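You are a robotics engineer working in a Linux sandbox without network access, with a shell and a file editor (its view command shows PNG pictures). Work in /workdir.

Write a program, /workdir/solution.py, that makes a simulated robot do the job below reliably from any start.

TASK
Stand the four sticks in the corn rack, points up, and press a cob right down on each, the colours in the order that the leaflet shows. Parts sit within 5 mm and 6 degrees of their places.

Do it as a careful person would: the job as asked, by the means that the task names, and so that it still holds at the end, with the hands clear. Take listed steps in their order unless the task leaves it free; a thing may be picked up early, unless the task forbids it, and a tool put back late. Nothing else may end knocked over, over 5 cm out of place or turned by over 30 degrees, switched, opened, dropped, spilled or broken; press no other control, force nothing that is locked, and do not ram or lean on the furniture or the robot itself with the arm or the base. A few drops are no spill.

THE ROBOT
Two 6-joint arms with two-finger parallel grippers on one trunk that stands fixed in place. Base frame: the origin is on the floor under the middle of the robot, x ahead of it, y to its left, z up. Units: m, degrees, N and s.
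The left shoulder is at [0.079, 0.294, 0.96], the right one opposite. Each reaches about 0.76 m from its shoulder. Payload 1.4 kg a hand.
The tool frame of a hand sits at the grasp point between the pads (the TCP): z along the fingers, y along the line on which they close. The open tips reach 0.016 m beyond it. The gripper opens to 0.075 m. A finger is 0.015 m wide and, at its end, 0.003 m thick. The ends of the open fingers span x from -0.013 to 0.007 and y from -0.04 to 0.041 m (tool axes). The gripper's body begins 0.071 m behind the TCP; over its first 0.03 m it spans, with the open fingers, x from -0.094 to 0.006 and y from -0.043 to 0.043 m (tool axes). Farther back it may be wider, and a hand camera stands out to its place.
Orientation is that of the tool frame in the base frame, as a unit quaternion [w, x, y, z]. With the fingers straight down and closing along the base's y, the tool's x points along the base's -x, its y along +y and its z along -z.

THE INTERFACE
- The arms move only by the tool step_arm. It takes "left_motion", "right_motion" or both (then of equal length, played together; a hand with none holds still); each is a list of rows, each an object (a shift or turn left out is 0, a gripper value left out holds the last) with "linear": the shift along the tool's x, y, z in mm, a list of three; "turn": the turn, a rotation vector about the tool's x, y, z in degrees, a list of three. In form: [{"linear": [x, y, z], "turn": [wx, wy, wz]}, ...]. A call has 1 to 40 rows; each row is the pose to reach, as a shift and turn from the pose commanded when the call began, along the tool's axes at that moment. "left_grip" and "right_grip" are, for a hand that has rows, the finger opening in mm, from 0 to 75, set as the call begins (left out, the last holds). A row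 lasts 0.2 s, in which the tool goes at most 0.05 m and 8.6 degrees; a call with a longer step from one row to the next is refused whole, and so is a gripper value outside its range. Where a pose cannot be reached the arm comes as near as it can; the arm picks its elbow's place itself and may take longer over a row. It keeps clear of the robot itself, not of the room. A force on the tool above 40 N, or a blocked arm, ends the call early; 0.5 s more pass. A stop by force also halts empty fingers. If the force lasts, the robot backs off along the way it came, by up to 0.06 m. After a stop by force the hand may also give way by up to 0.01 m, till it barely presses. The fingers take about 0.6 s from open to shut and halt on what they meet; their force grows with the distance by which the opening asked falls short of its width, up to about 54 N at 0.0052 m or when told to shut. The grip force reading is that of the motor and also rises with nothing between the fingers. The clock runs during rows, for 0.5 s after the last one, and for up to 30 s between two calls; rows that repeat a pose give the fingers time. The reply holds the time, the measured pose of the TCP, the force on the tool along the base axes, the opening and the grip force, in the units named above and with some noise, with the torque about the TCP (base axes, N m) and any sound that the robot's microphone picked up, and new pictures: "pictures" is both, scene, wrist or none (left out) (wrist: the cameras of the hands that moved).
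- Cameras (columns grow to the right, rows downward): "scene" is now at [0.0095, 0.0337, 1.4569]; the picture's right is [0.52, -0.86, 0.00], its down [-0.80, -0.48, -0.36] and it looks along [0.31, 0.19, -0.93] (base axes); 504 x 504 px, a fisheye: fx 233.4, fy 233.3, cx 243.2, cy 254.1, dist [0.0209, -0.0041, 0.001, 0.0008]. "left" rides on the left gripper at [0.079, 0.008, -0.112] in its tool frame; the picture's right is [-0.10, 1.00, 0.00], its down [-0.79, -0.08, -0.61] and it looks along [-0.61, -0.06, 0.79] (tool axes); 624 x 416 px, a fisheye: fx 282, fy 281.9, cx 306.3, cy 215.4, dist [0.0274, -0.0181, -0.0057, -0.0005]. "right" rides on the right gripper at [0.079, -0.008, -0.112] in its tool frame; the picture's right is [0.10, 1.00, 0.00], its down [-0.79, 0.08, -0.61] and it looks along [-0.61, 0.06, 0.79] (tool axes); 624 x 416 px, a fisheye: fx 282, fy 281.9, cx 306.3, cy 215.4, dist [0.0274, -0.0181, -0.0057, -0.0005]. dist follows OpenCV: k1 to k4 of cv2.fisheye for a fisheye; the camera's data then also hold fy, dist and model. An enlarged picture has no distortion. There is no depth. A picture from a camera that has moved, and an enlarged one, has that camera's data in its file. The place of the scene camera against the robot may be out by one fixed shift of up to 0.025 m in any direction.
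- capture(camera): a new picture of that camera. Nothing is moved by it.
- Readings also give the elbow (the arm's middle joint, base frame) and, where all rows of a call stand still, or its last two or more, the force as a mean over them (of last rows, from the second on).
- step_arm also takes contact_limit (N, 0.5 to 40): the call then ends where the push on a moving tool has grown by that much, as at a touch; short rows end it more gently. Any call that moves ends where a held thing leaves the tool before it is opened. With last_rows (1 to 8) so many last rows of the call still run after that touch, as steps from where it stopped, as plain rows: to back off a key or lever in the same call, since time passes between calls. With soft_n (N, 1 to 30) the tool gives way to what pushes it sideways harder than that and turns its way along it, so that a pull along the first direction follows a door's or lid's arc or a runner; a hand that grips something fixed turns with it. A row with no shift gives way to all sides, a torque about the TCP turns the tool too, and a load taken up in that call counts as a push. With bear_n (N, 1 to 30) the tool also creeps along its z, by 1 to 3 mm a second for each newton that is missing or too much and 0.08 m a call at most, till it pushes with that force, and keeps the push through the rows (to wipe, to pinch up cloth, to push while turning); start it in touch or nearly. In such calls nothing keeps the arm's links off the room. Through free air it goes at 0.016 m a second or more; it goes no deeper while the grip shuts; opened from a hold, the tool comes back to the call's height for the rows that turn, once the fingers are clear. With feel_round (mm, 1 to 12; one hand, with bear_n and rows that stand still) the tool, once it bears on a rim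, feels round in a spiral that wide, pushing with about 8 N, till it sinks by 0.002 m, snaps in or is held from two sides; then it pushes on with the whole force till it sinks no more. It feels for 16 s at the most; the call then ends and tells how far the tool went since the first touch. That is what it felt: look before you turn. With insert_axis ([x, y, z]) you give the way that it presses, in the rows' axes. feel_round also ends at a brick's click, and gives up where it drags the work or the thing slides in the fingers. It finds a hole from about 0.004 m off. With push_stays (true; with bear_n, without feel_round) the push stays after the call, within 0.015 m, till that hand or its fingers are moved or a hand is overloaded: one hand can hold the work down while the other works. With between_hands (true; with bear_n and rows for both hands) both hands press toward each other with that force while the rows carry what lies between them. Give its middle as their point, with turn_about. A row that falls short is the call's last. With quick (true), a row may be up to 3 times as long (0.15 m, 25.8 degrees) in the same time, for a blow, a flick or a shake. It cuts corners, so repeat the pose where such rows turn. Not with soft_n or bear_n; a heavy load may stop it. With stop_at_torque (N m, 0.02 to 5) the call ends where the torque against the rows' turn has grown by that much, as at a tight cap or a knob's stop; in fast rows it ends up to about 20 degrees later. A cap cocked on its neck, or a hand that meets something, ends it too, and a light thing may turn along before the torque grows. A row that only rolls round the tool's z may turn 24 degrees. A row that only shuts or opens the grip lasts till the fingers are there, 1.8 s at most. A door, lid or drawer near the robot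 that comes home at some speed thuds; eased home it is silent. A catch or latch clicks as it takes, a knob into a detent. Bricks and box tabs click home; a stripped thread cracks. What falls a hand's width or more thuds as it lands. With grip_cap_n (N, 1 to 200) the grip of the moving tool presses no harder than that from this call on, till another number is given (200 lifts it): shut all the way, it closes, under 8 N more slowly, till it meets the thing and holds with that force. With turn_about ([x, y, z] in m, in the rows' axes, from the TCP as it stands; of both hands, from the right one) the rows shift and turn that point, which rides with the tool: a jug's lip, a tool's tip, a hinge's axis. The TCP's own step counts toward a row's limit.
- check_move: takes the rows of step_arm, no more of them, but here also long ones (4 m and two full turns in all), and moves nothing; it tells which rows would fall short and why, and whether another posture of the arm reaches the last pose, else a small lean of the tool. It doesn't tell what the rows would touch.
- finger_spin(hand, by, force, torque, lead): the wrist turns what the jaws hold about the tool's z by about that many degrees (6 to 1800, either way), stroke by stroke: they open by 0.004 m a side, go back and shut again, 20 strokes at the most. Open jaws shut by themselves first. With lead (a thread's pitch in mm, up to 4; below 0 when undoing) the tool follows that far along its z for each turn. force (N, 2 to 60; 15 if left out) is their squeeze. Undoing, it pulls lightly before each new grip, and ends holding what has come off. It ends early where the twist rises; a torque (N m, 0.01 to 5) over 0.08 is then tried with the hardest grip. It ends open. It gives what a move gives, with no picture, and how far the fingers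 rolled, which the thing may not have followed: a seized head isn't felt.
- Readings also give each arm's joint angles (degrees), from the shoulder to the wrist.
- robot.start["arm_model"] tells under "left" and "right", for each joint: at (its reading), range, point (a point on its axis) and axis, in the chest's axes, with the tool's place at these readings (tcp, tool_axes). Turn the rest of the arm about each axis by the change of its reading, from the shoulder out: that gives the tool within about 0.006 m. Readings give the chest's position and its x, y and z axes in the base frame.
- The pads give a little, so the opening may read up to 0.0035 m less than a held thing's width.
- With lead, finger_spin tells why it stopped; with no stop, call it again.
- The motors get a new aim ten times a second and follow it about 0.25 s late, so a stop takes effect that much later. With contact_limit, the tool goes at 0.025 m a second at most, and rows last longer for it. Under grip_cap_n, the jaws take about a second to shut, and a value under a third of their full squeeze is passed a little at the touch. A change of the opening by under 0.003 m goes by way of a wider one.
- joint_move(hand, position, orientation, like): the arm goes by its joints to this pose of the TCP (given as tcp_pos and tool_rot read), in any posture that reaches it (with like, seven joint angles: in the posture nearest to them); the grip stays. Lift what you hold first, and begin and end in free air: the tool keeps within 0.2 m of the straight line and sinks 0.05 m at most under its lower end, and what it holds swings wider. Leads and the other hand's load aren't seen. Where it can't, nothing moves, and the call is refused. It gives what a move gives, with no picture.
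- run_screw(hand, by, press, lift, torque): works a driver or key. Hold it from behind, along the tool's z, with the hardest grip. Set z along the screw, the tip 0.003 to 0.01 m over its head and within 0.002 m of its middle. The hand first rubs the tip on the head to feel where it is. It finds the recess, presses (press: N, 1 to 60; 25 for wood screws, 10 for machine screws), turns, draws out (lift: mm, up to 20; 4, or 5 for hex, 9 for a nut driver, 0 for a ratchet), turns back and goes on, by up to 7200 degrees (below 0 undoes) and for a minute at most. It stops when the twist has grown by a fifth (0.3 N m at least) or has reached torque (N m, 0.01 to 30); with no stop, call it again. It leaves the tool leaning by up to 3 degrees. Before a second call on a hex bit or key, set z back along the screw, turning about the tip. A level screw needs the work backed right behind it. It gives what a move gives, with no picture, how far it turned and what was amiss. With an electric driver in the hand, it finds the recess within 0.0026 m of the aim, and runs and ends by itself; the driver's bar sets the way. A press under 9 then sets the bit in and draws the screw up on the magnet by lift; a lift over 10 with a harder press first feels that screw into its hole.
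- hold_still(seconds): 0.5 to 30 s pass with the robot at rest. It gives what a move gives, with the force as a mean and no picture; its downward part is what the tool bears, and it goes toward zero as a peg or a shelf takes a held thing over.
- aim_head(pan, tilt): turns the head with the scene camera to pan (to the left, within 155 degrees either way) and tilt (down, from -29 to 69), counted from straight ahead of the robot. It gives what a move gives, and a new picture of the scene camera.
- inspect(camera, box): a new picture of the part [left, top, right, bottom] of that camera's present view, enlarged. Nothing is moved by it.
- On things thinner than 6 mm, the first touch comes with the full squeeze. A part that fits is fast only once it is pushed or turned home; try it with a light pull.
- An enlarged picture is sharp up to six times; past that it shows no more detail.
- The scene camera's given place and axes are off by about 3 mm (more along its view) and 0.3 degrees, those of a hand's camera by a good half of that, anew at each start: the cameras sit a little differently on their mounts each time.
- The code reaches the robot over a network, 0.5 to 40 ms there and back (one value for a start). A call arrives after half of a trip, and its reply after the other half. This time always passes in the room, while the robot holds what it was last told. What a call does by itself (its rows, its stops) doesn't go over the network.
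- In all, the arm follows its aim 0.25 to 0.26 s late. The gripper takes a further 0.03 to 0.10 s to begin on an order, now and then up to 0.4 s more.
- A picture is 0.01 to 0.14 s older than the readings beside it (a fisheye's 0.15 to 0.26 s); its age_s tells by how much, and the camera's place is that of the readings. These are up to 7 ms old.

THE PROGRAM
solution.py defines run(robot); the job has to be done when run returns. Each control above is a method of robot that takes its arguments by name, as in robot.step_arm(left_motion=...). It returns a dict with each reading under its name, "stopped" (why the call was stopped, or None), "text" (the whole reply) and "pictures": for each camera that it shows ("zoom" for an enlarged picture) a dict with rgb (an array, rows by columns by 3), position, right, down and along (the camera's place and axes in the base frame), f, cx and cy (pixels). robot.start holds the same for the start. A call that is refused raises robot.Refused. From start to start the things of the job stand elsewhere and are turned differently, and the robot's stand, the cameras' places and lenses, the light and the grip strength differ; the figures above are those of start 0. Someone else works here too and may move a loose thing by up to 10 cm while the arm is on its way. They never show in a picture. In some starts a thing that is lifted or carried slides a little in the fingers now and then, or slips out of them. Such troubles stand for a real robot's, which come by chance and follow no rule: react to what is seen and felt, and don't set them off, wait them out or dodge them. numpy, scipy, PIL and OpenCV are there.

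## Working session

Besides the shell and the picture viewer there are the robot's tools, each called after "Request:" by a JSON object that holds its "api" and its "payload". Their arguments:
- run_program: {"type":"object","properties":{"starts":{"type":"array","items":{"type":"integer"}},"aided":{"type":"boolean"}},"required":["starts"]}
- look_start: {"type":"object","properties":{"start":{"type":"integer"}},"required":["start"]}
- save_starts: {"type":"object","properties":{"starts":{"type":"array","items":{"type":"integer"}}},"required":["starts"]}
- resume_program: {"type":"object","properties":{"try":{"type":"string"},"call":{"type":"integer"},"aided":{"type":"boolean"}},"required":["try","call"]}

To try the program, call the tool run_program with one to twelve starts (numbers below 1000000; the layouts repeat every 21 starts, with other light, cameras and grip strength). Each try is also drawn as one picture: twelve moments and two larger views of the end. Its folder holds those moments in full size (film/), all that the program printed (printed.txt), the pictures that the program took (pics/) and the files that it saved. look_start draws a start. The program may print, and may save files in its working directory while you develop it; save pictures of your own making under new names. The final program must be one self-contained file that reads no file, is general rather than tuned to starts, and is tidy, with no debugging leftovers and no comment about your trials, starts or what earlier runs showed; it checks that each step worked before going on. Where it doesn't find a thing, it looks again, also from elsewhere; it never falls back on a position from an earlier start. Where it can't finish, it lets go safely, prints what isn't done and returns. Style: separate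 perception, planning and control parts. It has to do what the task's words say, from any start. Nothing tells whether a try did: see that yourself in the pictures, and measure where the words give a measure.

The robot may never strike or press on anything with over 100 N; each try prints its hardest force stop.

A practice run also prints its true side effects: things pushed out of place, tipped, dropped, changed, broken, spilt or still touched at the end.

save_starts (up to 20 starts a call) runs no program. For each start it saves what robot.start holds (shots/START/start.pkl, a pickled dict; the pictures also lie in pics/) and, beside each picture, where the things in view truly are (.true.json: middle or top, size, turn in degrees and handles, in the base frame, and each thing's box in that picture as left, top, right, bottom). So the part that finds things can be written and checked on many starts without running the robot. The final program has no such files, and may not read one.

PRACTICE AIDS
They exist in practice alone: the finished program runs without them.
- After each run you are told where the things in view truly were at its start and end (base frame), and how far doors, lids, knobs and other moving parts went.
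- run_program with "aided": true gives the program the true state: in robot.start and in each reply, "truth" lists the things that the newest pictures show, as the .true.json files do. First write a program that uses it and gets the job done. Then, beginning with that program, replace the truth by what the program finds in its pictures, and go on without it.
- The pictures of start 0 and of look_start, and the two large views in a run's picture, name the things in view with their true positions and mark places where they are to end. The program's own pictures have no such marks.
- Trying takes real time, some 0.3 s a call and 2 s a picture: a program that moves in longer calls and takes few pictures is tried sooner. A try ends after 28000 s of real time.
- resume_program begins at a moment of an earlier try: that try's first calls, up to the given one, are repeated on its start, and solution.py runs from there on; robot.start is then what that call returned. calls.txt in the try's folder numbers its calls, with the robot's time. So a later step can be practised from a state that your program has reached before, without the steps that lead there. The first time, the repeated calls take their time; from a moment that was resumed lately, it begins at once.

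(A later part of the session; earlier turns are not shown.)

```bash
cd /workdir/dev; cat parts/40_parts.py parts/45_table.py
```

```text
# ======================================================================================
# Perception: sticks and cobs
# ======================================================================================

TONE_STEP = np.array([0.08, 0.08, 0.3])     # a clear difference in the two tints and in brightness
NO_SPIN = np.array([1, 1, 1, 1, 1, 0])      # a part looks the same however it is spun


def tones(rgb, blur):
    """Two tints and the brightness, all as logarithms."""
    logs = cv2.GaussianBlur(np.log(rgb + 10), (0, 0), blur)
    return np.stack([logs[..., 0] - logs[..., 1], logs[..., 2] - logs[..., 1], logs.mean(-1)], -1)


def likeness(tone, colour):
    tint = np.array(TINTS[colour])
    return np.exp(-0.5 * np.sum(((tone[..., :2] - tint[:2]) / tint[2:]) ** 2, -1))


def edge_merit(inside, outside, colour):
    """From 0 to 1: how much these tones look like the edge of a thing of that colour."""
    contrast = np.sum(((inside - outside) / TONE_STEP) ** 2, -1)
    return likeness(inside, colour) ** 0.4 * contrast / (contrast + 2) * (1 - 0.5 * likeness(outside, colour))


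def edges_merit(image, pixels, outward, colour):
    """The same for pixels of a picture of tones, with the step from each to just outside."""
    limit = np.array(image.shape[1::-1]) - 1
    sides = [np.clip(np.rint(pixels + side * outward), 0, limit).astype(int) for side in (-1, 1)]
    return edge_merit(*(image[side[..., 1], side[..., 0]] for side in sides), colour)


def seek(merit, doubt):
    """Random search for the move of highest merit, among moves with about the given covariance."""
    root, size = np.linalg.cholesky(doubt), len(doubt)
    random = np.random.default_rng(3)
    tries = np.r_[np.zeros((1, size)), random.normal(0, 1.5, (1500, size))]
    for spread in (0.7, 0.45, 0.3, 0.2, 0.12, 0.07, 0.04, 0.0):
        merits = merit(tries @ root.T) - 0.004 * np.sum(tries ** 2, 1)
        best = tries[np.argsort(-merits)[:20]]
        jitter = random.normal(0, spread, (400, size)) * random.uniform(0.3, 1, (400, 1))
        tries = np.r_[best, np.repeat(best, 20, 0) + jitter]
    return root @ best[0], merits.max()


def outline(view, shape, camera, count=240):
    """Points of a shape's outline, as seen by a camera posed in its frame, and their outward normals."""
    ring = heading(np.linspace(0, 2 * np.pi, 48, endpoint=False))
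    rings = np.concatenate([radius * ring + height * Z for height, radius in zip(shape.heights, shape.radii)])
    pixels = view.project(rings, camera)
    hull = cv2.convexHull(pixels.astype(np.float32), returnPoints=False)[:, 0]
    hull = np.append(hull, hull[0])
    run = np.r_[0, np.cumsum(np.linalg.norm(np.diff(rings[hull], axis=0), axis=1))]
    places = np.linspace(0, run[-1], count, endpoint=False)
    points = np.stack([np.interp(places, run, column) for column in rings[hull].T], -1)
    sides = np.diff(pixels[hull], axis=0)[np.searchsorted(run, places, "right") - 1]
    normals = unit(sides[:, ::-1] * [1, -1])
    if shape is COB and camera[2, 3] < 0:       # the cut face is in view, and the colour ends at its near rim
        rim = points[:, 2] < 1e-6
        toward, down = unit(camera[:3, 3] * [1, 1, 0]), unit(np.diff(view.project(np.outer([0.01, 0], Z), camera), axis=0)[0])
        points[rim] -= 2 * np.outer(points[rim] @ toward, toward)
        normals[rim] = 2 * np.outer(normals[rim] @ down, down) - normals[rim]
    return points, normals


def pose_doubt(shift, swivel, pivot):
    """Covariance of a part's pose that may shift, and swivel about a point on its axis."""
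    lever = np.eye(6)
    lever[0, 4], lever[1, 3] = -pivot, pivot
    spread = np.r_[np.broadcast_to(shift, 3), np.broadcast_to(swivel, 2), 1e-3]
    return lever @ np.diag(spread ** 2) @ lever.T


def standing_doubt(shape):
    """Covariance of the pose of a part in the rack, which leans as far as its stick has play."""
    return pose_doubt([0.0007, 0.0007, 0.002], 2 * DEG, STICK.seat / 2 - shape.seat)


def held_doubt(seat, looseness):
    """Covariance of the pose of a part that may have slid and swung between the pads."""
    spread = np.array([0.004, 0.002, 0.004, 1.2 * DEG, 4 * DEG, 1.2 * DEG]) * looseness ** np.array([1, 0.4, 1, 0.4, 1, 0.4])
    moves = slopes(lambda six: difference(seat, nudge(six) @ seat), np.zeros(6)) * spread
    return moves @ moves.T


@dataclass
class Guess:
    """A part to look for, the doubt of its pose, and the hand that carries it, if one does."""
    part: Part
    doubt: np.ndarray
    carrier: str = None


class Silhouette:
    """One part in one view. `visible` tells which of some points in the part's frame are not hidden."""

    END_WEIGHT = {STICK: 2.0, COB: 0.6}

    def __init__(self, view, part, visible):
        self.view, self.part, self.visible = view, part, visible
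        self.scale = view.focal / np.linalg.norm(part.middle - view.eye)        # pixels for a metre
        self.inset = min(0.45 * part.shape.radius, 0.0035) * self.scale
        self.marks, self.support, self.merit = None, 0.0, 0.0

    def at_ends(self, points):
        return (points[:, 2] < 0.0012) | (points[:, 2] > self.part.shape.length - 0.009)

    def trace(self, camera, count):
        points, normals = outline(self.view, self.part.shape, camera, count)
        pixels = self.view.project(points, camera)
        inside = np.all((pixels > 3) & (pixels < np.array(self.view.raw.shape[1::-1]) - 4), 1)
        keep = inside & self.visible(points)
        return points[keep], pixels[keep], normals[keep]

    def search(self, camera, doubt):
        """The camera's pose in the part's frame that lays the outline best on edges of the part's colour."""
        points, _, normals = self.trace(camera, 240)
        if len(points) < 25:
            return camera
        keep = self.at_ends(points) | (np.arange(len(points)) % 3 == 0)
        points, normals = points[keep], normals[keep]
        weights = np.where(self.at_ends(points), self.END_WEIGHT[self.part.shape], 1.0)
        image = tones(self.view.raw, max(0.45 * self.inset, 0.8))

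        def merit(moves):
            pixels = self.view.project(apply(nudge(moves * NO_SPIN), points), camera)
            return edges_merit(image, pixels, self.inset * normals, self.part.colour) @ weights / weights.sum()

        move, self.merit = seek(merit, doubt)
        return inverse(nudge(move * NO_SPIN)) @ camera

    def mark(self, camera, reach):
        """Find the edges within so many insets of the outline."""
        points, pixels, normals = self.trace(camera, 240)
        self.marks, self.support = None, 0.0
        if len(points) < 25:
            return
        blur = max(0.8, self.part.shape.roughness * self.scale)
        reach = max(reach * self.inset, 2.0) + blur
        steps = np.linspace(-reach, reach, 25)
        tone = self.view.sample(pixels[:, None] + steps[:, None] * normals[:, None], tones(self.view.raw, blur))
        inside, outside = tone[:, :4].mean(1), tone[:, -4:].mean(1)
        level = np.sum(tone * ((inside - outside) / TONE_STEP ** 2)[:, None], -1)
        offsets, _ = peaks(level[:, :-2] - level[:, 2:], steps[1:-1])
        merit = np.nan_to_num(edge_merit(inside, outside, self.part.colour))
        good = np.isfinite(offsets) & (merit > 0.12)
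        self.support = good.mean()
        if good.sum() >= 15:
            self.error = 0.4 + self.part.shape.roughness * self.scale
            weights = np.sqrt(merit[good]) / self.error / 2
            self.marks = Marks(points[good], pixels[good] + offsets[good, None] * normals[good], normals[good], weights)

    def residuals(self, camera, swelling):
        """Robust misses of the marks; the whole outline may look swollen or shrunk by a little."""
        misses = (self.marks.misses(self.view, camera) + swelling * 0.6 * self.error) / (1.5 * self.error)
        return np.sign(misses) * np.sqrt(np.log1p(misses ** 2)) * 1.5 * self.error * self.marks.weights

    def agreement(self, camera):
        """The share of the outline that should be seen and is."""
        if self.marks is None:
            return 0.0
        return self.support * np.mean(np.abs(self.marks.misses(self.view, camera)) < 2.5 * self.error)


class Fit:
    """Poses of some parts and of the cameras that see them, fitted together to the parts' outlines.

    `hidden(view, part, points)` tells which points in the room something else hides from a view.
    `anchors` has for some views, by their number, marks of points whose place in the room is known.
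    """

    LEAST_SUPPORT = 0.4

    def __init__(self, views, guesses, hidden, anchors=None):
        self.views, self.guesses, self.anchors = views, guesses, anchors or {}
        self.roots = [np.linalg.cholesky(item.doubt) for item in guesses + views]
        self.pairs = list(itertools.product(range(len(views)), range(len(guesses))))
        self.state = np.zeros(6 * len(self.roots) + len(self.pairs))       # in standard deviations
        self.covariance = np.eye(len(self.state))
        self.silhouettes = {}
        if self.anchors:
            self.solve()
        for v, g in self.pairs:
            view, part = views[v], guesses[g].part
            silhouette = Silhouette(view, part, lambda points, view=view, part=part:
                                    ~hidden(view, part, apply(part.pose, points)))
            start = self.camera(v, g)
            doubt = self.doubt_of(lambda state: difference(inverse(start), inverse(self.camera(v, g, state))))
            doubt += np.diag(np.r_[np.full(3, 0.0005), np.full(3, 0.003)] ** 2)
            silhouette.mark(silhouette.search(start, doubt), 1.0)
            if silhouette.marks is not None and silhouette.support > self.LEAST_SUPPORT:
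                self.silhouettes[v, g] = silhouette
                self.solve(wide=True)
        for reach in (0.9, 0.7):
            for (v, g), silhouette in list(self.silhouettes.items()):
                silhouette.mark(self.camera(v, g), reach)
                if silhouette.marks is None:
                    del self.silhouettes[v, g]
            self.solve()

    def moved(self, k, state):
        return nudge(self.roots[k] @ (self.state if state is None else state)[6 * k:6 * k + 6])

    def view_pose(self, v, state=None):
        return self.views[v].pose @ self.moved(len(self.guesses) + v, state)

    def part_pose(self, g, state=None):
        pose = self.guesses[g].part.pose @ self.moved(g, state)
        for v, view in enumerate(self.views):
            if view.camera == self.guesses[g].carrier:
                return self.view_pose(v, state) @ inverse(view.pose) @ pose
        return pose

    def offset(self, g):
        """How far a part's middle is from where it was thought to be."""
        part = self.guesses[g].part
        return replace(part, pose=self.part_pose(g)).middle - part.middle

    def camera(self, v, g, state=None):
        return inverse(self.part_pose(g, state)) @ self.view_pose(v, state)

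    def as_seen(self, v, pose):
        """Where a fitted pose lies for the arm that carries a view's camera, going by that arm's readings."""
        return self.views[v].pose @ inverse(self.view_pose(v)) @ pose

    def doubt_of(self, function):
        """Covariance of some function of the fitted state."""
        moves = slopes(function, self.state)
        return moves @ self.covariance @ moves.T

    def solve(self, wide=False):
        swellings = 6 * len(self.roots)

        def residuals(state, loose=False):
            rows = [state] + [marks.misses(self.views[v], self.view_pose(v, state)) * marks.weights
                              for v, marks in self.anchors.items()]
            for (v, g), silhouette in self.silhouettes.items():
                camera = self.camera(v, g, state)
                rows.append(silhouette.marks.misses(silhouette.view, camera) * silhouette.marks.weights if loose
                            else silhouette.residuals(camera, state[swellings + self.pairs.index((v, g))]))
            return np.concatenate(rows)

        if wide:
            self.state = least_squares(residuals, self.state, args=(True,), max_nfev=4).x
        result = least_squares(residuals, self.state, max_nfev=8)
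        self.state, self.covariance = result.x, np.linalg.inv(result.jac.T @ result.jac)

    def merit(self):
        return sum(silhouette.merit for silhouette in self.silhouettes.values())

    def agreement(self, g, v=None):
        """How much of a part's outline is found in one view, or in the best one."""
        return max([silhouette.agreement(self.camera(*pair)) for pair, silhouette in self.silhouettes.items()
                    if pair[1] == g and v in (None, pair[0])], default=0.0)


# ======================================================================================
# Perception: what lies on the table, and the leaflet
# ======================================================================================

def flattened(view, image, frame, count, step):
    """The image as it falls on a frame's xy plane, in a square of count pixels around its origin."""
    corners = np.array([[0, 0], [count, 0], [count, count], [0, count]], np.float32)
    pixels = view.project(apply(frame, np.c_[(corners - count / 2) * step, np.zeros(4)]))
    mapping = cv2.getPerspectiveTransform(corners, pixels.astype(np.float32))
    return cv2.warpPerspective(image.astype(np.float32), mapping, (count, count), flags=cv2.WARP_INVERSE_MAP | 1)


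def evidence(view, colour, scale):
    """From 0 to 1 for each pixel: how much it looks like a part of this colour, at so many pixels for a metre.

    The pale ones need more than their tint: a stick is a bright line, and the white cob has kernels.
    """
    tone = tones(view.raw, max((0.0006 if colour == "wood" else 0.002) * scale, 0.6))
    like = likeness(tone, colour)
    if colour == "wood":
        disc = cv2.getStructuringElement(cv2.MORPH_ELLIPSE, (int(0.006 * scale) * 2 + 1,) * 2)
        return like * np.clip(cv2.morphologyEx(tone[..., 2], cv2.MORPH_TOPHAT, disc) / 0.3, 0, 1)
    if colour == "white":
        fine = tones(view.raw, max(0.0008 * scale, 0.7))[..., 2]
        dy, dx = (slope * 0.001 * scale for slope in np.gradient(fine))
        xx, xy, yy = (cv2.GaussianBlur(product, (0, 0), 0.003 * scale) for product in (dx * dx, dx * dy, dy * dy))
        grain = np.sqrt(np.maximum((xx + yy) / 2 - np.hypot((xx - yy) / 2, xy), 0))
        return like * np.clip(grain / 0.008 - 0.5, 0, 1)
    return like


def spot_parts(view, colour, around, radius):
    """Parts of one colour that seem to lie near a point and at its height; they may be the wrong way round."""
    shape = shape_of(colour)
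    step = min(shape.radius / 2.5, 0.003)
    count = int((2 * radius + shape.length) / step)
    length, width, aside = (round(size / step) for size in (0.48 * shape.length, 1.3 * shape.radius, 2 * shape.radius))
    image = evidence(view, colour, view.focal / np.linalg.norm(around - view.eye))
    found = []
    for angle in np.arange(0, 180, 3 if shape is STICK else 6) * DEG:
        frame = pose_of(around, turn(2, angle))
        half = cv2.blur(flattened(view, image, frame, count, step), (length, width))
        half = np.maximum(half - np.maximum(np.roll(half, aside, 0), np.roll(half, -aside, 0)), 0)
        score = np.sqrt(np.roll(half, length // 2, 1) * np.roll(half, -length // 2, 1))
        for row, column in np.argwhere((score > 0.38) & (score == cv2.dilate(score, np.ones((aside, length))))):
            middle = apply(frame, np.array([column - count / 2, row - count / 2, 0]) * step)
            found.append((score[row, column], middle, angle))
    parts = []
    for score, middle, angle in sorted(found, key=lambda item: -item[0]):
        if np.linalg.norm(middle - around) < radius and all(distance_to_part(middle, part) > shape.radius for part in parts):
            parts.append(Part(shape, part_pose(middle - shape.length / 2 * heading(angle), heading(angle)), colour))
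    return parts


def confirm_part(view, spotted, hidden):
    """A spotted part, the right way round and fitted to its outline; None if the outline isn't there."""
    shape = spotted.shape
    doubt = pose_doubt([0.008, 0.003, 0.008], [4 * DEG, 3 * DEG], shape.length / 2)
    ways = [spotted, replace(spotted, pose=part_pose(spotted.at(shape.length), -spotted.axis))]
    fit = max((Fit([view], [Guess(part, doubt)], hidden) for part in ways), key=Fit.merit)
    if fit.agreement(0) < (0.82 if shape is STICK else 0.68):
        return None
    pose = fit.as_seen(0, fit.part_pose(0))
    return replace(spotted, pose=part_pose(pose[:3, 3], pose[:3, 2]), merit=fit.merit())


def right_edge(view, inside):
    """The y at which the table ends, going to the right from a point on it."""
    ahead, aside = np.meshgrid(np.linspace(-0.12, 0.05, 20), np.arange(-0.3, -0.7, -0.005))
    pixels = view.project(np.stack([inside[0] + ahead, aside, np.full_like(aside, inside[2])], -1))
    brown = np.nan_to_num(view.sample(pixels, likeness(tones(view.raw, 1.0), "table")))
    return aside[np.argmin(np.append((brown > 0.3).mean(1)[:-1] > 0.25, False)), 0]


def find_leaflet(view, rack):
    """Pose of the leaflet, found by the racks printed on it and fitted to its edges; or None."""
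    real = cv2.dilate(view.mask(apply(rack, RACK_CORNERS)), np.ones((9, 9)))
    printed = np.argwhere(cv2.erode((greenness(view.rgb) > 0.025) * (1 - real), np.ones((3, 3))))[:, ::-1]
    if len(printed) < 100:
        return None
    middle = np.array([0, 0.4 * LEAFLET_SIZE[1], 0])
    seen = view.on_level(np.percentile(printed, [3, 97], axis=0).mean(0), rack[2, 3] + middle[1] * np.sin(LEAFLET_SLOPE))
    following = np.roll(LEAFLET_CORNERS, -1, 0)
    points = np.linspace(LEAFLET_CORNERS, following, 32, axis=1)[:, 1:-1].reshape(-1, 3)
    outward = np.repeat(unit(np.cross(following - LEAFLET_CORNERS, Z)), 30, 0)
    image = tones(view.raw, 0.8)

    def sheets(moves):
        rot = turn(2, moves[..., 2] - np.pi / 2) @ turn(0, LEAFLET_SLOPE)
        return pose_of(seen + moves * [1, 1, 0], rot) @ pose_of(-middle)

    def merit(moves):
        pixels, beyond = (view.project(apply(sheets(moves), p)) for p in (points, points + 0.005 * outward))
        return edges_merit(image, pixels, beyond - pixels, "paper").mean(1)

    move, best = seek(merit, np.diag([0.025, 0.025, 12 * DEG]) ** 2)
    return sheets(move) if best > 0.25 else None


def read_order(view, leaflet):
    """The colours, from left to right, in the leaflet's drawing of the rack from above; or None."""
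    green = cv2.morphologyEx((greenness(view.rgb) > 0.04).astype(np.uint8), cv2.MORPH_CLOSE, np.ones((3, 3)))
    contours, family = cv2.findContours(green, cv2.RETR_CCOMP, cv2.CHAIN_APPROX_NONE)
    tone = tones(view.raw, 0.8)
    tints = np.array([TINTS[colour] for colour in COB_COLOURS])
    for k, drawing in enumerate(contours):
        discs = [cv2.minEnclosingCircle(hole) for hole, (*_, parent) in zip(contours, family[0])
                 if parent == k and cv2.contourArea(hole) > max(0.015 * cv2.contourArea(drawing), 20)]
        if len(discs) != len(COB_COLOURS):
            continue
        discs.sort(key=lambda disc: view.rays(disc[0]) @ leaflet[:3, 0])
        spread = heading(np.arange(40) * 2.4)[:, :2] * np.sqrt(np.linspace(0, 0.4, 40))[:, None]
        seen = np.array([view.sample(middle + radius * spread, tone)[:, :2].mean(0) for middle, radius in discs])
        costs = np.sum(((seen[:, None] - tints[:, :2]) / tints[:, 2:]) ** 2, -1)
        ranked = sorted((costs[range(len(discs)), order].sum(), order) for order in itertools.permutations(range(len(discs))))
        if ranked[1][0] > ranked[0][0] + 6:
            return [COB_COLOURS[k] for k in ranked[0][1]]
    return None
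```

```bash
cd /workdir/dev; cat parts/50_room.py parts/55_grips.py
```

```text
# ======================================================================================
# Planning: free space and paths
# ======================================================================================

WIDE_OPEN = 0.075

# Balls (x, y, z, radius) that cover the links, each in its own frame.
LINK_BALLS = [np.array(balls) for balls in (
    [[0, 0, 0.11, 0.045], [0, 0, 0.19, 0.045], [0, 0, 0.264, 0.052]],
    [[x, 0, 0.06, 0.04] for x in (0.06, 0.12, 0.18, 0.245)],
    [[0.037, 0, 0, 0.04], [0.074, 0, 0, 0.042]])]
PALM_BALLS = np.array([[x, y, -0.093, 0.03] for x in (-0.068, -0.02) for y in (-0.022, 0.022)]
                      + [[-0.044, 0, -0.13, 0.04], [0.015, 0, -0.125, 0.022], [0.05, 0, -0.125, 0.02],
                         [0.088, 0, -0.122, 0.022]])
FINGER_BALLS = np.array([[x, y, z, radius] for xs, y, z, radius in (
    ((-0.01, -0.04, -0.068), 0.014, -0.06, 0.017), ((-0.008, -0.03, -0.052), 0.012, -0.042, 0.015),
    ((-0.005, -0.031), 0.007, -0.023, 0.012), ((-0.002, -0.02), 0.003, -0.006, 0.009),
    ((-0.004,), 0.001, 0.008, 0.009)) for x in xs])
HAND_START = sum(len(balls) for balls in LINK_BALLS)
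FINGERS_START = HAND_START + len(PALM_BALLS)
LOAD_START = FINGERS_START + 2 * len(FINGER_BALLS)
TRUNK = ((pose_of([-0.05, 0, 0.45]), np.array([0.17, 0.36, 0.48])),
         (pose_of([-0.03, 0, 1.2]), np.array([0.11, 0.09, 0.35])))


@dataclass
class Load:
    """A part in a hand, with its pose in the tool's frame."""
    part: Part
    seat: np.ndarray


def hand_balls(opening):
    finger = FINGER_BALLS + [0, opening / 2, 0, 0]
    return np.concatenate([PALM_BALLS, finger, finger * [1, -1, 1, 1]])


def carried(pose, balls):
    return apply(pose, balls[:, :3]), balls[:, 3]


def arm_balls(hand, q, opening, load=None):
    """Middles and radii of the balls that cover an arm and what it holds."""
    frames = link_frames(hand, q)
    tool = hand_balls(opening)
    if load:
        shape = load.part.shape
        heights = np.linspace(shape.radius, shape.length - shape.radius / 2, 7)
        tool = np.r_[tool, np.c_[apply(load.seat, np.outer(heights, Z)), shape.radius_at(heights) + 0.001]]
    middles, radii = zip(*map(carried, frames[:3] + frames[-1:], LINK_BALLS + [tool]))
    return np.concatenate(middles, -2), np.concatenate(radii)


def gaps_between(a, b):
    """Gap from each ball of one set to the nearest ball of another."""
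    return (np.linalg.norm(a[0][..., :, None, :] - b[0][..., None, :, :], axis=-1) - b[1]).min(-1) - a[1]


def distance_to_box(points, pose, half):
    beyond = np.abs((points - pose[:3, 3]) @ pose[:3, :3]) - half
    return np.linalg.norm(np.maximum(beyond, 0), axis=-1) + np.minimum(beyond.max(-1), 0)


def distance_to_part(points, part):
    shape = part.shape
    height = np.clip((points - part.pose[:3, 3]) @ part.axis, shape.radius / 2, shape.length - shape.radius / 2)
    return np.linalg.norm(points - part.at(height), axis=-1) - shape.radius_at(height)


def hidden_by_balls(eye, points, middles, radii):
    """Which points have one of the balls between them and the eye."""
    away = np.linalg.norm(middles - eye, axis=1) > radii + 0.025
    rays, offsets = points - eye, middles[away] - eye
    share = np.clip(offsets @ rays.T / np.sum(rays ** 2, 1), 0, 1)
    return (np.linalg.norm(share[..., None] * rays - offsets[:, None], axis=-1) < 0.9 * radii[away, None]).any(0)


@dataclass
class Room:
    """What an arm has to keep clear of."""
    table: float = TABLE_HEIGHT_GUESS
    sides: tuple = (-0.4, 0.5)      # the arms stay between these values of y
    boxes: tuple = ()
    parts: tuple = ()
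    other_arm: tuple = None

    def gaps(self, hand, q, opening, load=None, reaching=False):
        """Gap between each ball of the arm and the nearest obstacle; reaching fingers may touch the table."""
        middles, radii = arm_balls(hand, q, opening, load)
        distance = middles[..., 2] - self.table - CLUTTER_HEIGHT
        if reaching:
            distance[..., FINGERS_START:] += CLUTTER_HEIGHT + 0.012
        distance = np.minimum(distance, np.minimum(middles[..., 1] - self.sides[0], self.sides[1] - middles[..., 1]))
        for box in self.boxes:
            distance = np.minimum(distance, distance_to_box(middles, *box))
        for part in self.parts:
            distance = np.minimum(distance, distance_to_part(middles, part))
        gaps = distance - radii
        gaps[..., :3] = np.maximum(gaps[..., :3], 0.03)     # the upper arm can hardly get out of the way
        if self.other_arm is not None:
            gaps = np.minimum(gaps, gaps_between((middles, radii), self.other_arm))
        far = (middles[..., HAND_START:, :], radii[HAND_START:])
        own = [distance_to_box(far[0], *box) - far[1] for box in TRUNK]
        own.append(gaps_between(far, (middles[..., :5, :], radii[:5])))
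        gaps[..., HAND_START:] = np.minimum(gaps[..., HAND_START:], np.min(own, 0))
        return gaps

    def hides(self, eye, points):
        """Which points lie in or behind the rack or one of the room's cobs."""
        line = points[:, None] + np.linspace(0, 0.6, 16)[:, None] * (eye - points[:, None])
        depths = [distance_to_box(line, *box) for box in self.boxes[:1]]
        depths += [distance_to_part(line, part) for part in self.parts if part.shape is COB]
        return np.any([(depth < 0.001).any(1) for depth in depths] + [np.zeros(len(points), bool)], 0)

    def clearance(self, hand, q, opening, load=None):
        return self.gaps(hand, q, opening, load).min(-1)


def plan_path(room, hand, start, goal, opening, load=None, margin=0.025):
    """Joint waypoints from start to goal that keep clear of the room, or None."""
    random = np.random.default_rng(0)

    def passable(ends, vias):
        """Whether the way from one end to each via is free; near the end it may be as tight as the end."""
        fractions = np.linspace(0, 1, 15)[:, None]
        q = ends + fractions * (vias[:, None] - ends)
        gaps = room.gaps(hand, q, opening, load)
        gone = np.linalg.norm(forward(hand, q)[..., :3, 3] - forward(hand, ends)[:3, 3], axis=-1)
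        wanted = np.minimum(margin, room.gaps(hand, ends, opening, load) - 0.002 + 0.1 * gone[..., None])
        return (gaps >= wanted).all((1, 2))

    def cost(a, b):
        return np.linalg.norm((a - b) * [1, 1, 0.8, 0.5, 0.4, 0.3], axis=-1)

    middle = (start + goal) / 2
    if passable(start, middle[None])[0] and passable(goal, middle[None])[0]:
        return [goal]
    leaving, arriving = [], []
    ends = forward(hand, np.array([start, goal]))
    for spread in (0.15, 0.3, 0.5, 0.8):
        vias = start + random.uniform(0, 1, (400, 1)) * (goal - start) + random.normal(0, spread, (400, 6))
        back, up = random.uniform(0, 0.3 * spread + 0.05, (2, 20, 1, 1))
        vias = np.r_[vias, solve_joints(hand, shifted(ends, up * Z - back * ends[:, :3, 2])).reshape(-1, 6)]
        vias = vias[joint_room(vias) > 3 * DEG]
        vias = vias[room.clearance(hand, vias, opening, load) > margin]
        if not len(vias):
            continue
        out, back = passable(start, vias), passable(goal, vias)
        if (out & back).any():
            vias = vias[out & back]
            return [vias[np.argmin(cost(start, vias) + cost(vias, goal))], goal]
        leaving += list(vias[out])
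        arriving += list(vias[back])
    if arriving:
        arriving = np.array(arriving)
        for first in sorted(leaving, key=lambda q: cost(start, q))[:25]:
            seconds = arriving[passable(first, arriving)]
            if len(seconds):
                return [first, seconds[np.argmin(cost(first, seconds) + cost(seconds, goal))], goal]
    return None


CAMERA_SEAT = {hand: np.array([0.079, 0.008 * SIGN[hand], -0.112]) for hand in HANDS}
CAMERA_TILT = 37.7 * DEG        # between the tool's z and the hand camera's axis


def viewpoint(hand, target, distance, azimuth, elevation, ahead=17 * DEG, roll=0.0):
    """Tool pose whose camera sees the target from there, by the given angle ahead of its axis."""
    sight = tool_axes(azimuth, elevation, roll)
    rot = sight @ turn(1, CAMERA_TILT - ahead)
    return pose_of(target - sight[..., 2] * np.asarray(distance)[..., None] - rot @ CAMERA_SEAT[hand], rot)


def unlike(postures, count=4):
    """The first few postures, leaving out those that are much like an earlier one."""
    kept = []
    for q in postures:
        if len(kept) < count and all(np.abs(q - other).max() > 15 * DEG for other in kept):
            kept.append(q)
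    return kept


def survey_postures(room, hand, rack, count):
    """Postures, as unlike each other as can be, from which a hand's camera sees the whole rack."""
    random = np.random.default_rng(1)
    n = 3000
    target = apply(rack, RACK_HEIGHT * Z)
    ahead = target - ARM_ROOT[hand]
    distance = random.uniform(0.24, 0.5, n)
    poses = viewpoint(hand, target + random.normal(0, [0.04, 0.04, 0], (n, 3)), distance,
                      np.arctan2(ahead[1], ahead[0]) + random.uniform(-45, 45, n) * DEG,
                      random.uniform(28, 70, n) * DEG, roll=random.uniform(-50, 50, n) * DEG)
    q = solve_joints(hand, poses)
    seen = apply(inverse(poses), apply(rack, RACK_CORNERS)) - CAMERA_SEAT[hand]
    rise = np.arctan2(seen[..., 0], seen[..., 2]) + CAMERA_TILT
    good = ((joint_room(q) > 6 * DEG) & (room.clearance(hand, q, WIDE_OPEN) > 0.05)
            & (rise.min(1) > -3 * DEG) & (rise.max(1) < 36 * DEG)
            & (angle_between(seen, turn(1, -CAMERA_TILT) @ Z).max(1) < 44 * DEG))
    if good.sum() < count:
        raise Trouble(f"the {hand} hand cannot look at the rack")
    q, distance, rise = q[good], distance[good], rise[good]
    chosen = [np.argmin(np.abs(rise - 18 * DEG).max(1) + np.abs(distance - 0.42) + 0.2 * np.abs(q[:, 4:]).sum(1))]
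    while len(chosen) < count:
        chosen.append(np.linalg.norm(q[:, None] - q[chosen], axis=-1).min(1).argmax())
    tour, left = [chosen[0]], chosen[1:]
    while left:
        tour.append(min(left, key=lambda k: np.abs(q[k] - q[tour[-1]]).max()))
        left.remove(tour[-1])
    return q[tour]


def overhead_postures(room, hand, spot):
    """Postures from which a hand's camera looks down on a spot of the table; the steepest first."""
    distance, elevation, aside = combinations((0.3, 0.36, 0.42), np.arange(80, 34, -5) * DEG, (0, -0.4, 0.4))
    azimuth = np.arctan2(*(spot - ARM_ROOT[hand])[1::-1]) + aside
    q = solve_joints(hand, viewpoint(hand, spot, distance, azimuth, elevation))
    q = q[np.argsort(np.abs(aside) - elevation)]
    return unlike(q[(joint_room(q) > 5 * DEG) & (room.clearance(hand, q, WIDE_OPEN) > 0.04)])


def watch_postures(room, hand, vital, wanted, eyes):
    """Postures from which a hand's camera sees the vital points, and most of the wanted ones, from a new side."""
    random = np.random.default_rng(4)
    n = 6000
    target = vital.mean(0)
    azimuth, distance = random.uniform(-120, 120, n) * DEG, random.uniform(0.18, 0.55, n)
    elevation, roll = random.uniform(11, 45, n) * DEG, random.normal(0, 8, n) * DEG
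    poses = viewpoint(hand, target, distance, azimuth, elevation, random.uniform(12, 26, n) * DEG, roll)
    q = solve_joints(hand, poses)
    novelty = np.min([np.abs(np.sin(azimuth - np.arctan2(*(target - eye)[1::-1]))) for eye in eyes], 0)
    merit = novelty - 1.2 * distance - 0.5 * elevation - 0.3 * np.abs(roll)
    chosen = np.flatnonzero(joint_room(q) > 5 * DEG)
    chosen = chosen[room.clearance(hand, q[chosen], WIDE_OPEN) > 0.035]
    points = np.r_[vital, wanted]
    ranking = {}
    for k in chosen[np.argsort(-merit[chosen])]:
        eye = apply(poses[k], CAMERA_SEAT[hand])
        lines = eye + np.linspace(0, 1.4, 90)[:, None, None] * (vital - eye)
        if any((distance_to_part(lines if part.shape is STICK else lines[:64], part) < 0.01).any()
               for part in room.parts):
            continue
        hidden = (hidden_by_balls(eye, points, room.other_arm[0], room.other_arm[1] + 0.004)
                  | hidden_by_balls(eye, points, *carried(poses[k], hand_balls(WIDE_OPEN))) | room.hides(eye, points))
        if not hidden[:len(vital)].any():
            ranking[k] = merit[k] - 0.5 * hidden.mean()
        if len(ranking) >= 60:
            break
    return unlike(q[sorted(ranking, key=ranking.get, reverse=True)])


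def plan_retreat(room, hand, pose, opening, load=None, distance=0.07):
    """Tool pose to draw back to in a straight line, with the fingers sliding along what lies between them."""
    ways = turn(1, np.arange(-90, 91, 10) * DEG) @ -Z @ pose[:3, :3].T
    ways = np.r_[ways, [Z]] if load else ways
    steps = np.linspace(0, distance, 8)[:, None, None] * ways
    q = solve_joints(hand, shifted(pose, steps))
    gaps = room.gaps(hand, q, opening, load)
    scraping = np.minimum(gaps - np.minimum(gaps[0], 0.015), 0).min((0, 2))
    merit = (np.minimum(gaps[-1].min(-1), 0.04) + 3 * scraping + 0.3 * np.minimum(joint_room(q[1:]).min(0), 3 * DEG)
             + (0.03 if load else 0.005) * ways[:, 2])
    return shifted(pose, steps[-1, merit.argmax()])


PARK = {"left": solve_joints("left", pose_of([0.24, 0.42, 1.0], tool_axes(25 * DEG, 85 * DEG))),
        "right": solve_joints("right", pose_of([0.24, -0.3, 1.0], tool_axes(0.0, 85 * DEG)))}


# ======================================================================================
# Planning: grips and hand-overs
# ======================================================================================

@dataclass(frozen=True)
class Handling:
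    """How a kind of part is taken and set in."""
    opening: float          # of the fingers, before they take it
    pick_depth: float       # how far the tool point goes past the axis of a lying part
    pick_heights: tuple     # distances from the foot at which it may be picked up...
    hold_heights: tuple     # ... or taken in the air


HANDLING = {
    STICK: Handling(0.026, -0.007, (0.047, 0.056, 0.065, 0.074, 0.081),
                    (0.018, 0.033, 0.048, 0.063, 0.078, 0.088, 0.098, 0.108)),
    COB: Handling(0.064, 0.0, (0.045, 0.06, 0.075, 0.09), (0.03, 0.045, 0.06, 0.075, 0.09, 0.102))}
STAND_OFF = 0.06            # a hand comes to a part in a straight line from this far
HOVER = 0.06                # a part is first brought this high over its place


def grip_pose(height, lean, spin=0.0, depth=0.0, flip=0.0):
    """Tool pose in a part's frame; with a positive lean the fingers point toward the foot."""
    height, lean, spin, flip = np.broadcast_arrays(height, lean, spin, flip)
    rot = tool_axes(spin, lean, flip)
    return pose_of(np.multiply.outer(height, Z) + depth * rot[..., 2], rot)


def spun(angle):
    return pose_of(np.zeros(3), turn(2, angle))


def backed(pose, distance):
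    return pose @ pose_of(-distance * Z)


def comfort(room, hand, poses, opening):
    """How well an arm takes these poses: 1 with room to spare, below 0 if it cannot."""
    q = solve_joints(hand, poses)
    score = np.minimum(np.minimum(joint_room(q) / (10 * DEG), (q[..., 2] - ELBOW_STRAIGHT) / (40 * DEG)), 1)
    reached = score > 0
    if reached.any():
        gaps = room.gaps(hand, q[reached], opening, reaching=True)
        score[reached] = np.min([score[reached], (gaps[:, :FINGERS_START].min(-1) - 0.004) / 0.016,
                                 gaps[:, FINGERS_START:].min(-1) / 0.008], 0)
    return score


def best_placing(room, hand, grips, shape, goal):
    """For each grip on a part, the best tool pose to bring the part to its goal, with a score."""
    poses = goal @ spun(np.arange(0, 360, 6) * DEG) @ grips[:, None]
    opening = HANDLING[shape].opening
    score = np.minimum(comfort(room, hand, poses, opening), comfort(room, hand, shifted(poses, HOVER * Z), opening))
    ranking = score - 0.3 * np.abs(solve_joints(hand, poses)[..., 4])
    best = np.arange(len(grips)), ranking.argmax(1)
    return poses[best], score[best]


def hand_gaps(shape, giving, taking):
    """Least gap between two hands at these poses while one of them lets go and the other takes hold."""
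    shut, opened = hand_balls(2 * shape.radius), hand_balls(HANDLING[shape].opening)
    return np.minimum(gaps_between(carried(giving, shut), carried(taking, opened)).min(-1),
                      gaps_between(carried(giving, opened), carried(taking, shut)).min(-1))


class Route:
    """Rates the ways from a grip on a part to its goal: directly, or by one or two hand-overs."""

    def __init__(self, room, shape, goal):
        self.room, self.shape, self.goal = room, shape, goal
        heights, leans = combinations(HANDLING[shape].hold_heights, np.array([-32, -16, 0, 8, 16, 22, 28, 36]) * DEG)
        grips = grip_pose(heights, leans)
        palm = carried(grips, PALM_BALLS)
        self.grips = grips[(distance_to_part(palm[0], Part(shape, np.eye(4))) - palm[1]).min(1) > 0.004]
        self.merits = {hand: self.direct(hand, self.grips) for hand in HANDS}
        passing = self.passing(self.grips)
        self.merits = {hand: np.maximum(self.merits[hand], (passing + self.merits[OTHER[hand]]).max(1))
                       for hand in HANDS}

    def direct(self, hand, grips):
        """Merit of setting the part in with each of these grips."""
        _, score = best_placing(self.room, hand, grips, self.shape, self.goal)
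        return np.where(score > 0, score - 6 * np.abs(grips[:, 2, 3] - 0.08), -np.inf)

    def passing(self, grips):
        """Merit, below 0, of passing the part from each of these grips to each of the standard ones."""
        facing = spun(110 * DEG - np.arctan2(grips[:, 1, 2], grips[:, 0, 2])) @ grips
        gaps = np.array([hand_gaps(self.shape, grip, self.grips) for grip in facing])
        off_middle = np.abs(self.grips[:, 2, 3] - self.shape.length / 2)
        return np.where(gaps > 0.007, 25 * np.minimum(gaps, 0.016) - 0.9 - 2 * off_middle, -np.inf)

    def onward(self, hand, grips):
        """Merit of each standard grip of the other hand as the next one after each of these."""
        return self.passing(grips) + self.merits[OTHER[hand]]


def plan_pick(room, part, route, whim):
    """The hand and the grip, in the part's frame, that serve best to pick a part up; a whim varies the choice."""
    random = np.random.default_rng(int(100 * whim))
    handling = HANDLING[part.shape]
    heights, leans, flips = combinations(handling.pick_heights, np.arange(-48, 37, 6) * DEG, (0, np.pi))
    spins = np.array([0, -10, 10, -20, 20]) * DEG
    grips = grip_pose(heights[:, None], leans[:, None], spins, handling.pick_depth, flips[:, None])
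    best = (-np.inf, None, None)
    for hand in HANDS:
        score = np.minimum(comfort(room, hand, part.pose @ grips, handling.opening),
                           comfort(room, hand, backed(part.pose @ grips, STAND_OFF), handling.opening))
        twist = np.abs(solve_joints(hand, part.pose @ grips)[..., 5])
        score = np.where(score > 0, score - 0.5 * np.abs(leans[:, None]) - 2 * np.abs(spins) - 0.2 * twist, -np.inf)
        usable = np.flatnonzero(score.max(1) > -np.inf)
        if not len(usable):
            continue
        options = grips[usable, score[usable].argmax(1)]
        merit = score[usable].max(1) + np.maximum(route.direct(hand, options), route.onward(hand, options).max(1))
        merit += whim * (random.random(len(merit)) + random.random())
        if merit.max() > best[0]:
            best = (merit.max(), hand, options[merit.argmax()])
    return best[1:]


def above_table(tool, opening, table):
    """The tool pose, drawn back so far that the fingers no more than touch the table."""
    middles, radii = carried(tool, hand_balls(opening))
    return backed(tool, max(table - 0.003 - (middles[:, 2] - radii).min(), 0) / -tool[2, 2])


def plan_lay_down(room, hand, load, origin):
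    """Tool pose that holds a part lying low over a free spot, best of all over the one it came from."""
    shape = load.part.shape
    x, y, yaw = combinations(np.arange(0.4, 0.61, 0.05), np.arange(-0.3, 0.31, 0.05), np.arange(0, 360, 30) * DEG)
    middles = np.r_[[origin.middle] * 2, np.c_[x, y, x]]
    middles[:, 2] = room.table + max(shape.radius + 0.008, 0.028)
    axes = np.r_[[origin.axis, -origin.axis], heading(yaw)] * [1, 1, 0]
    parts = np.array([part_pose(middle - shape.length / 2 * axis, axis) for middle, axis in zip(middles, axes)])
    tools = parts[:, None] @ spun(np.arange(0, 360, 15) * DEG) @ inverse(load.seat)
    tools = tools[range(len(tools)), tools[..., 2, 2].argmin(1)]
    opening = HANDLING[shape].opening
    merit = np.min([comfort(room, hand, tools, opening), comfort(room, hand, shifted(tools, HOVER * Z), opening),
                    room.gaps(hand, solve_joints(hand, tools), opening, load, True)[:, LOAD_START:].min(1) / 0.01], 0)
    if merit.max() <= 0:
        raise Trouble(f"there is no place to lay the {load.part} down")
    distance = np.linalg.norm(middles - origin.middle, axis=1)
    return tools[np.where(merit > 0, merit + (np.arange(len(merit)) < 2) - distance, -np.inf).argmax()]


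def meetings(room, giver, load, grip, place):
    """Joints of the giver, and the taker's grip spun to suit, for hand-overs near a place; the best first."""
    taker, shape = OTHER[giver], load.part.shape
    opening = HANDLING[shape].opening
    grips = spun(np.arange(0, 360, 5) * DEG) @ grip
    gaps = hand_gaps(shape, inverse(load.seat), grips)
    waiting = gaps_between(carried(backed(grips, STAND_OFF), hand_balls(WIDE_OPEN)),
                           carried(inverse(load.seat), hand_balls(2 * shape.radius))).min(-1)
    usable = np.flatnonzero((gaps > 0.006) & (waiting > 0.012))
    if not len(usable):
        return
    random = np.random.default_rng(2)
    n = 20000
    which = random.choice(usable, n)
    rot = tool_axes(-SIGN[giver] * random.uniform(-10, 100, n) * DEG, random.uniform(-20, 90, n) * DEG,
                    random.uniform(-100, 100, n) * DEG)
    give = pose_of(place + random.normal(0, [0.04, 0.04, 0.03], (n, 3)), rot)
    take = give @ load.seat @ grips[which]
    q_give, q_take = solve_joints(giver, give), solve_joints(taker, take)
    q_wait = solve_joints(taker, backed(take, STAND_OFF))
    spare = np.min([joint_room(q) for q in (q_give, q_take, q_wait, solve_joints(giver, backed(give, STAND_OFF)))], 0)
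    merit = (np.minimum(gaps[which], 0.018) / 0.018 + 10 * np.minimum(waiting[which], 0.04) + np.minimum(spare, 25 * DEG)
             - 3 * np.linalg.norm(give[:, :3, 3] - place, axis=1) - 3 * give[:, 2, 3]
             - 0.15 * (np.abs(q_give[:, 4:]).sum(1) + np.abs(q_take[:, 4:]).sum(1))
             - 0.3 * np.abs(np.sum(give[:, :3, 1] * take[:, :3, 1], 1)))
    chosen = np.flatnonzero(spare > 10 * DEG)
    chosen = chosen[np.argsort(-merit[chosen])][:600]
    links = arm_balls(giver, q_give[chosen], opening)[0][:, :HAND_START]
    clear = [room.clearance(giver, q_give[chosen], opening, load), room.clearance(taker, q_take[chosen], opening)]
    clear += [gaps_between((links, 0.05), arm_balls(taker, q[chosen], opening)).min(-1) for q in (q_take, q_wait)]
    for k in chosen[np.min(clear, 0) > 0.025][:3]:
        yield q_give[k], grips[which[k]]


def plan_hand_over(room, giver, load, route, place):
    """Joints of the giver and the grip for the taker, which can get there from where it is parked."""
    taker = OTHER[giver]
    merits = route.onward(giver, inverse(load.seat)[None])[0]
    for k in np.argsort(-merits)[:min(8, np.isfinite(merits).sum())]:
        for q, grip in meetings(room, giver, load, route.grips[k], place):
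            waiting = solve_joints(taker, backed(forward(giver, q) @ load.seat @ grip, STAND_OFF))
            shared = replace(room, other_arm=arm_balls(giver, q, 2 * load.part.shape.radius, load))
            if plan_path(shared, taker, PARK[taker], waiting, WIDE_OPEN):
                return q, grip
    raise Trouble(f"no way to pass the {load.part} to the {taker} hand")
```

```bash
cd /workdir/dev; cat parts/60_body.py
```

```text
# ======================================================================================
# Control: the arms and cameras
# ======================================================================================

FRICTION_LAG = np.array([0.25, 0.95, 0.4, 0.45, 0.35, 0.33]) * DEG     # by which a joint trails its aim
STIFFNESS = np.array([80, 80, 80, 10, 10, 10])      # of the joints, in N m for a radian
RUN_UP = (0, 0.3, 0.55, 0.7, 0.8, 0.87, 0.92, 0.96, 0.99, 1)      # slowing down, row by row
LONGEST_LEAD = 0.04         # of the pose commanded over the tool
MOST_ROWS = 40              # in one call
VIEW_DOUBT = np.diag(np.r_[np.full(3, 0.003), np.full(3, 0.3 * DEG)] ** 2)     # beyond what calibration knows of


def straining(hand, q, force, point):
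    """By how much the joints' aims must lead them for the arm to push with a point of the tool's frame."""
    return force @ slopes(lambda q: apply(forward(hand, q), point), q) / STIFFNESS


def joint_path(hand, start, waypoints):
    """Joint angles, a row's step apart, on the way through these waypoints."""
    path = [start]
    for q in waypoints:
        probe = forward(hand, np.linspace(path[-1], q, 9))
        steps = 8 * difference(probe[:-1], probe[1:])
        count = max(np.linalg.norm(steps[:, :3], axis=1).max() / 0.035,
                    np.linalg.norm(steps[:, 3:], axis=1).max() / (7 * DEG), np.abs(q - path[-1]).max() / (6 * DEG))
        path += list(np.linspace(path[-1], q, int(count) + 2)[1:])
    return path[1:]


class Body:
    """The robot, spoken to in true poses and joint angles."""

    def __init__(self, robot):
        self.robot, self.reply = robot, robot.start
        self.calibration = Calibration()
        self.aim = {hand: forward(hand, self.read_joints(hand)) for hand in HANDS}     # the poses commanded
        self.way = {hand: np.zeros(6) for hand in HANDS}        # in which each joint went last
        self.load = dict.fromkeys(HANDS)
        self.snaps = 0          # how many have been heard
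        self.lenses = dict(robot.start["pictures"])
        self.mounts = {hand: inverse(self.read_pose(hand)) @ camera_pose(self.lenses[hand]) for hand in HANDS}

    def call(self, control, **arguments):
        try:
            reply = getattr(self.robot, control)(**arguments)
        except self.robot.Refused as refusal:
            raise Trouble(f"{control} was refused: {refusal}") from None
        self.snaps += any(line.startswith("heard") and "snap" in line for line in reply["text"].splitlines())
        return reply

    def read_pose(self, hand):
        w, x, y, z = self.reply[f"{hand}_tool_rot"]
        return pose_of(self.reply[f"{hand}_tcp_pos"], Rotation.from_quat([x, y, z, w]).as_matrix())

    def read_joints(self, hand):
        """The joint readings, sharpened by the tool's position, which is read more finely."""
        q = joints_from_reading(hand, self.reply[f"{hand}_joint angles"])
        moves = slopes(lambda q: forward(hand, q)[:3, 3], q)
        miss = self.reply[f"{hand}_tcp_pos"] - forward(hand, q)[:3, 3]
        return q + moves.T @ np.linalg.solve(moves @ moves.T + 0.06 ** 2 * np.eye(3), miss)

    def joints(self, hand):
        q = self.read_joints(hand)
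        return q + self.calibration.joint_errors(hand, q)

    def pose(self, hand):
        return forward(hand, self.joints(hand))

    def opening(self, hand):
        return self.reply[f"{hand}_gripper_width"]

    def balls(self, hand):
        return arm_balls(hand, self.joints(hand), self.opening(hand), self.load[hand])

    def holds(self, hand):
        load = self.load[hand]
        return load is not None and self.opening(hand) > load.part.shape.radius

    def held(self, hand):
        """The part in a hand, with its pose brought up to date."""
        load = self.load[hand]
        load.part.pose = self.pose(hand) @ load.seat
        return load.part

    def carrying(self, hand, q):
        """The lead of the aims that bears a hand's load."""
        load = self.load[hand]
        if load is None:
            return np.zeros(6)
        return straining(hand, q, load.part.shape.weight * Z, apply(load.seat, 0.45 * load.part.shape.length * Z))

    def as_read(self, hand, q):
        return q - self.calibration.joint_errors(hand, q - self.calibration.joint_errors(hand, q))

    def motion(self, hand, aims):
        steps = difference(self.aim[hand], np.array(aims))
        return {f"{hand}_motion": [{"linear": (step[:3] * 1000).tolist(), "turn": (step[3:] / DEG).tolist()}
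                                   for step in steps]}

    def rehearse(self, hand, aims):
        """How many of these aims the robot would reach, and why it would go no farther."""
        verdict = self.call("check_move", **self.motion(hand, aims))["text"]
        short = re.search(r"fall short.*?\(row (\d+): ([^;)]*)", verdict)
        return (int(short[1]) - 1, short[2]) if short else (len(aims), None)

    def resync(self, hand):
        self.aim[hand], self.way[hand] = forward(hand, self.read_joints(hand)), np.zeros(6)

    def play(self, hand, aims):
        """Send the tool through these poses; returns why it stopped early, if it did.

        A row that falls short would end its call unannounced, so such rows are left out.
        """
        poses = [self.aim[hand]]
        for aim in aims:
            poses += list(spaced(poses[-1], aim, 0.045, 8 * DEG))
        for first in range(1, len(poses), MOST_ROWS):
            count, hindrance = self.rehearse(hand, poses[first:first + MOST_ROWS])
            if count:
                self.reply = self.call("step_arm", **self.motion(hand, poses[first:first + count]))
                self.aim[hand] = poses[first + count - 1]
                if self.reply["stopped"]:
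                    self.resync(hand)
                    return self.reply["stopped"]
            if hindrance:
                return hindrance
        return None

    def lead(self, hand, q):
        """By how much the joints' aims lead them, for their friction and for the load."""
        return self.way[hand] * FRICTION_LAG + self.carrying(hand, q)

    def leading(self, hand, path):
        """Aims that make the joints pass these true angles."""
        aims, last = [], self.read_joints(hand)
        for q in self.as_read(hand, np.array(path)):
            self.way[hand] = np.where(np.abs(q - last) > 0.02 * DEG, np.sign(q - last), self.way[hand])
            aims.append(forward(hand, q + self.lead(hand, q)))
            last = q
        return aims

    def can_follow(self, hand, waypoints):
        """Whether the robot's own care for its limits and its other arm lets it follow these waypoints."""
        path = np.array(joint_path(hand, self.joints(hand), waypoints))
        sample = path[::-(len(path) // MOST_ROWS + 1)][::-1]
        return self.rehearse(hand, forward(hand, self.as_read(hand, sample)))[1] is None

    def follow(self, hand, waypoints):
        """Move the joints evenly from one waypoint to the next."""
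        leg = np.abs(waypoints[-1] - ([self.joints(hand)] + waypoints)[-2])
        stopped = self.play(hand, self.leading(hand, joint_path(hand, self.joints(hand), waypoints) + waypoints[-1:]))
        if stopped:
            return stopped
        if np.linalg.norm(difference(self.read_pose(hand), self.aim[hand])[:3]) > LONGEST_LEAD:
            self.resync(hand)
            return "it fell short"
        if leg[:3].min() > 3 * DEG:
            # The pose commanded is never told, but after a long move it shows in the readings.
            q = self.read_joints(hand)
            self.aim[hand] = between(self.aim[hand], forward(hand, q + self.lead(hand, q)), [0.4])[0]
        return None

    def glide(self, hand, pose, stride=0.02):
        """Move the tool along a straight line."""
        return self.play(hand, self.leading(hand, solve_joints(hand, spaced(self.pose(hand), pose, stride, 5 * DEG))))

    def approach(self, hand, pose, direction, tolerance, rounds=3):
        """Bring the tool exactly to a pose, ready to go on in a direction; returns the shift that is still missing.

        Each round backs the joints off and brings them in from the same side, so their friction stays the same.
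        """
        q = self.as_read(hand, solve_joints(hand, pose))
        onward = solve_joints(hand, shifted(pose, 0.01 * direction)) - solve_joints(hand, pose)
        way = np.where(onward + 0.1 * DEG * self.way[hand] < 0, -1.0, 1.0)
        run_up = inverse(forward(hand, q)) @ forward(hand, q - way * (2 * FRICTION_LAG + 0.2 * DEG))
        for _ in range(rounds):
            miss = difference(self.pose(hand), pose)
            if not np.array_equal(way, self.way[hand]) or np.linalg.norm(miss[:3]) > 0.02:
                self.way[hand] = way
                aim = forward(hand, q + self.lead(hand, q))
            elif np.linalg.norm(miss[:3]) > tolerance or np.linalg.norm(miss[3:]) > 0.8 * DEG:
                aim = self.aim[hand] @ nudge(miss * (1.0 if np.linalg.norm(miss[:3]) > 0.002 else 0.7))
            else:
                break
            if np.linalg.norm(difference(forward(hand, q), aim)[:3]) > LONGEST_LEAD:
                break
            start = shifted(aim @ run_up, -0.004 * direction)
            if self.play(hand, [*spaced(self.aim[hand], start, 0.02, 5 * DEG),
                                *between(start, aim, RUN_UP)]):
                break
        return pose[:3, 3] - self.pose(hand)[:3, 3]

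    def feed(self, hand, shift, stride=0.004):
        """Shift the aim, keeping its lead; returns by how much the tool fell short."""
        goal = self.pose(hand)[:3, 3] + shift
        aims = list(spaced(self.aim[hand], shifted(self.aim[hand], shift), stride, DEG))
        self.play(hand, aims + aims[-1:])
        return goal - self.pose(hand)[:3, 3]

    def creep(self, hand, pose, tolerance, rounds=8):
        """Work the tool to a pose in small steps, without backing off; returns the shift that is still missing."""
        for _ in range(rounds):
            miss = difference(self.pose(hand), pose)
            if np.linalg.norm(miss[:3]) < tolerance and np.linalg.norm(miss[3:]) < 0.8 * DEG:
                break
            aim, self.way[hand] = self.aim[hand] @ nudge(0.8 * miss), np.zeros(6)
            if np.linalg.norm(difference(self.read_pose(hand), aim)[:3]) > LONGEST_LEAD or self.play(hand, [aim]):
                break
        return pose[:3, 3] - self.pose(hand)[:3, 3]

    def lean(self, hand, lead):
        """The aim that leads the joints, as they stand, by these angles."""
        q = self.read_joints(hand)
        return forward(hand, q + lead)

    def push(self, hand, force, point):
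        """Push with a point of the tool's frame for a moment, and ease off again."""
        aim = self.lean(hand, straining(hand, self.read_joints(hand), force, point))
        self.play(hand, list(spaced(self.aim[hand], aim, 0.01, 3 * DEG)) + [aim] * 2)
        self.relax(hand)

    def relax(self, hand):
        self.play(hand, spaced(self.aim[hand], self.lean(hand, 0.0), 0.02, 5 * DEG))
        self.way[hand] = np.zeros(6)

    def set_load(self, hand, load):
        """Note what a hand holds now, and let its aim make up for the change of weight."""
        q = self.read_joints(hand)
        before = self.carrying(hand, q)
        self.load[hand] = load
        change = self.carrying(hand, q) - before
        if change.any():
            self.play(hand, [self.aim[hand] @ inverse(forward(hand, q)) @ forward(hand, q + change)])

    def grip(self, hand, opening):
        if abs(self.opening(hand) - opening) > 0.002:
            self.reply = self.call("step_arm", **self.motion(hand, [self.aim[hand]]), **{f"{hand}_grip": 1000 * opening})
            if self.reply["stopped"]:
                self.resync(hand)

    def turn_head(self, pan, tilt):
        self.reply = self.call("aim_head", pan=pan / DEG, tilt=tilt / DEG)
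        self.lenses["scene"] = self.reply["pictures"]["scene"]

    def place(self, view):
        view.pose = self.calibration.camera(view)
        view.doubt = self.calibration.doubt_against_rack(view) + VIEW_DOUBT
        return view

    def look(self, camera, points, margin=0.2):
        """An enlarged view that shows these points with some margin, as far as the camera sees them."""
        lens = self.lenses[camera]
        if camera == "scene":
            joints, read = None, camera_pose(lens)
        else:
            self.reply = self.call("hold_still", seconds=0.5)
            joints, read = self.read_joints(camera), self.read_pose(camera) @ self.mounts[camera]
        pixels = fisheye_pixels(lens, apply(inverse(self.calibration.camera(Eye(camera, joints, read))), points))
        size = np.array(lens["rgb"].shape[1::-1])
        half = np.clip(np.ptp(pixels, axis=0).max() * (0.5 + margin), size[0] / 12, size[1] / 2 - 1)
        middle = np.clip((pixels.min(0) + pixels.max(0)) / 2, half, size - half - 1)
        box = [int(v) for v in np.r_[middle - half, middle + half]]
        return self.place(View(camera, self.call("inspect", camera=camera, box=box)["pictures"]["zoom"], joints))
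```

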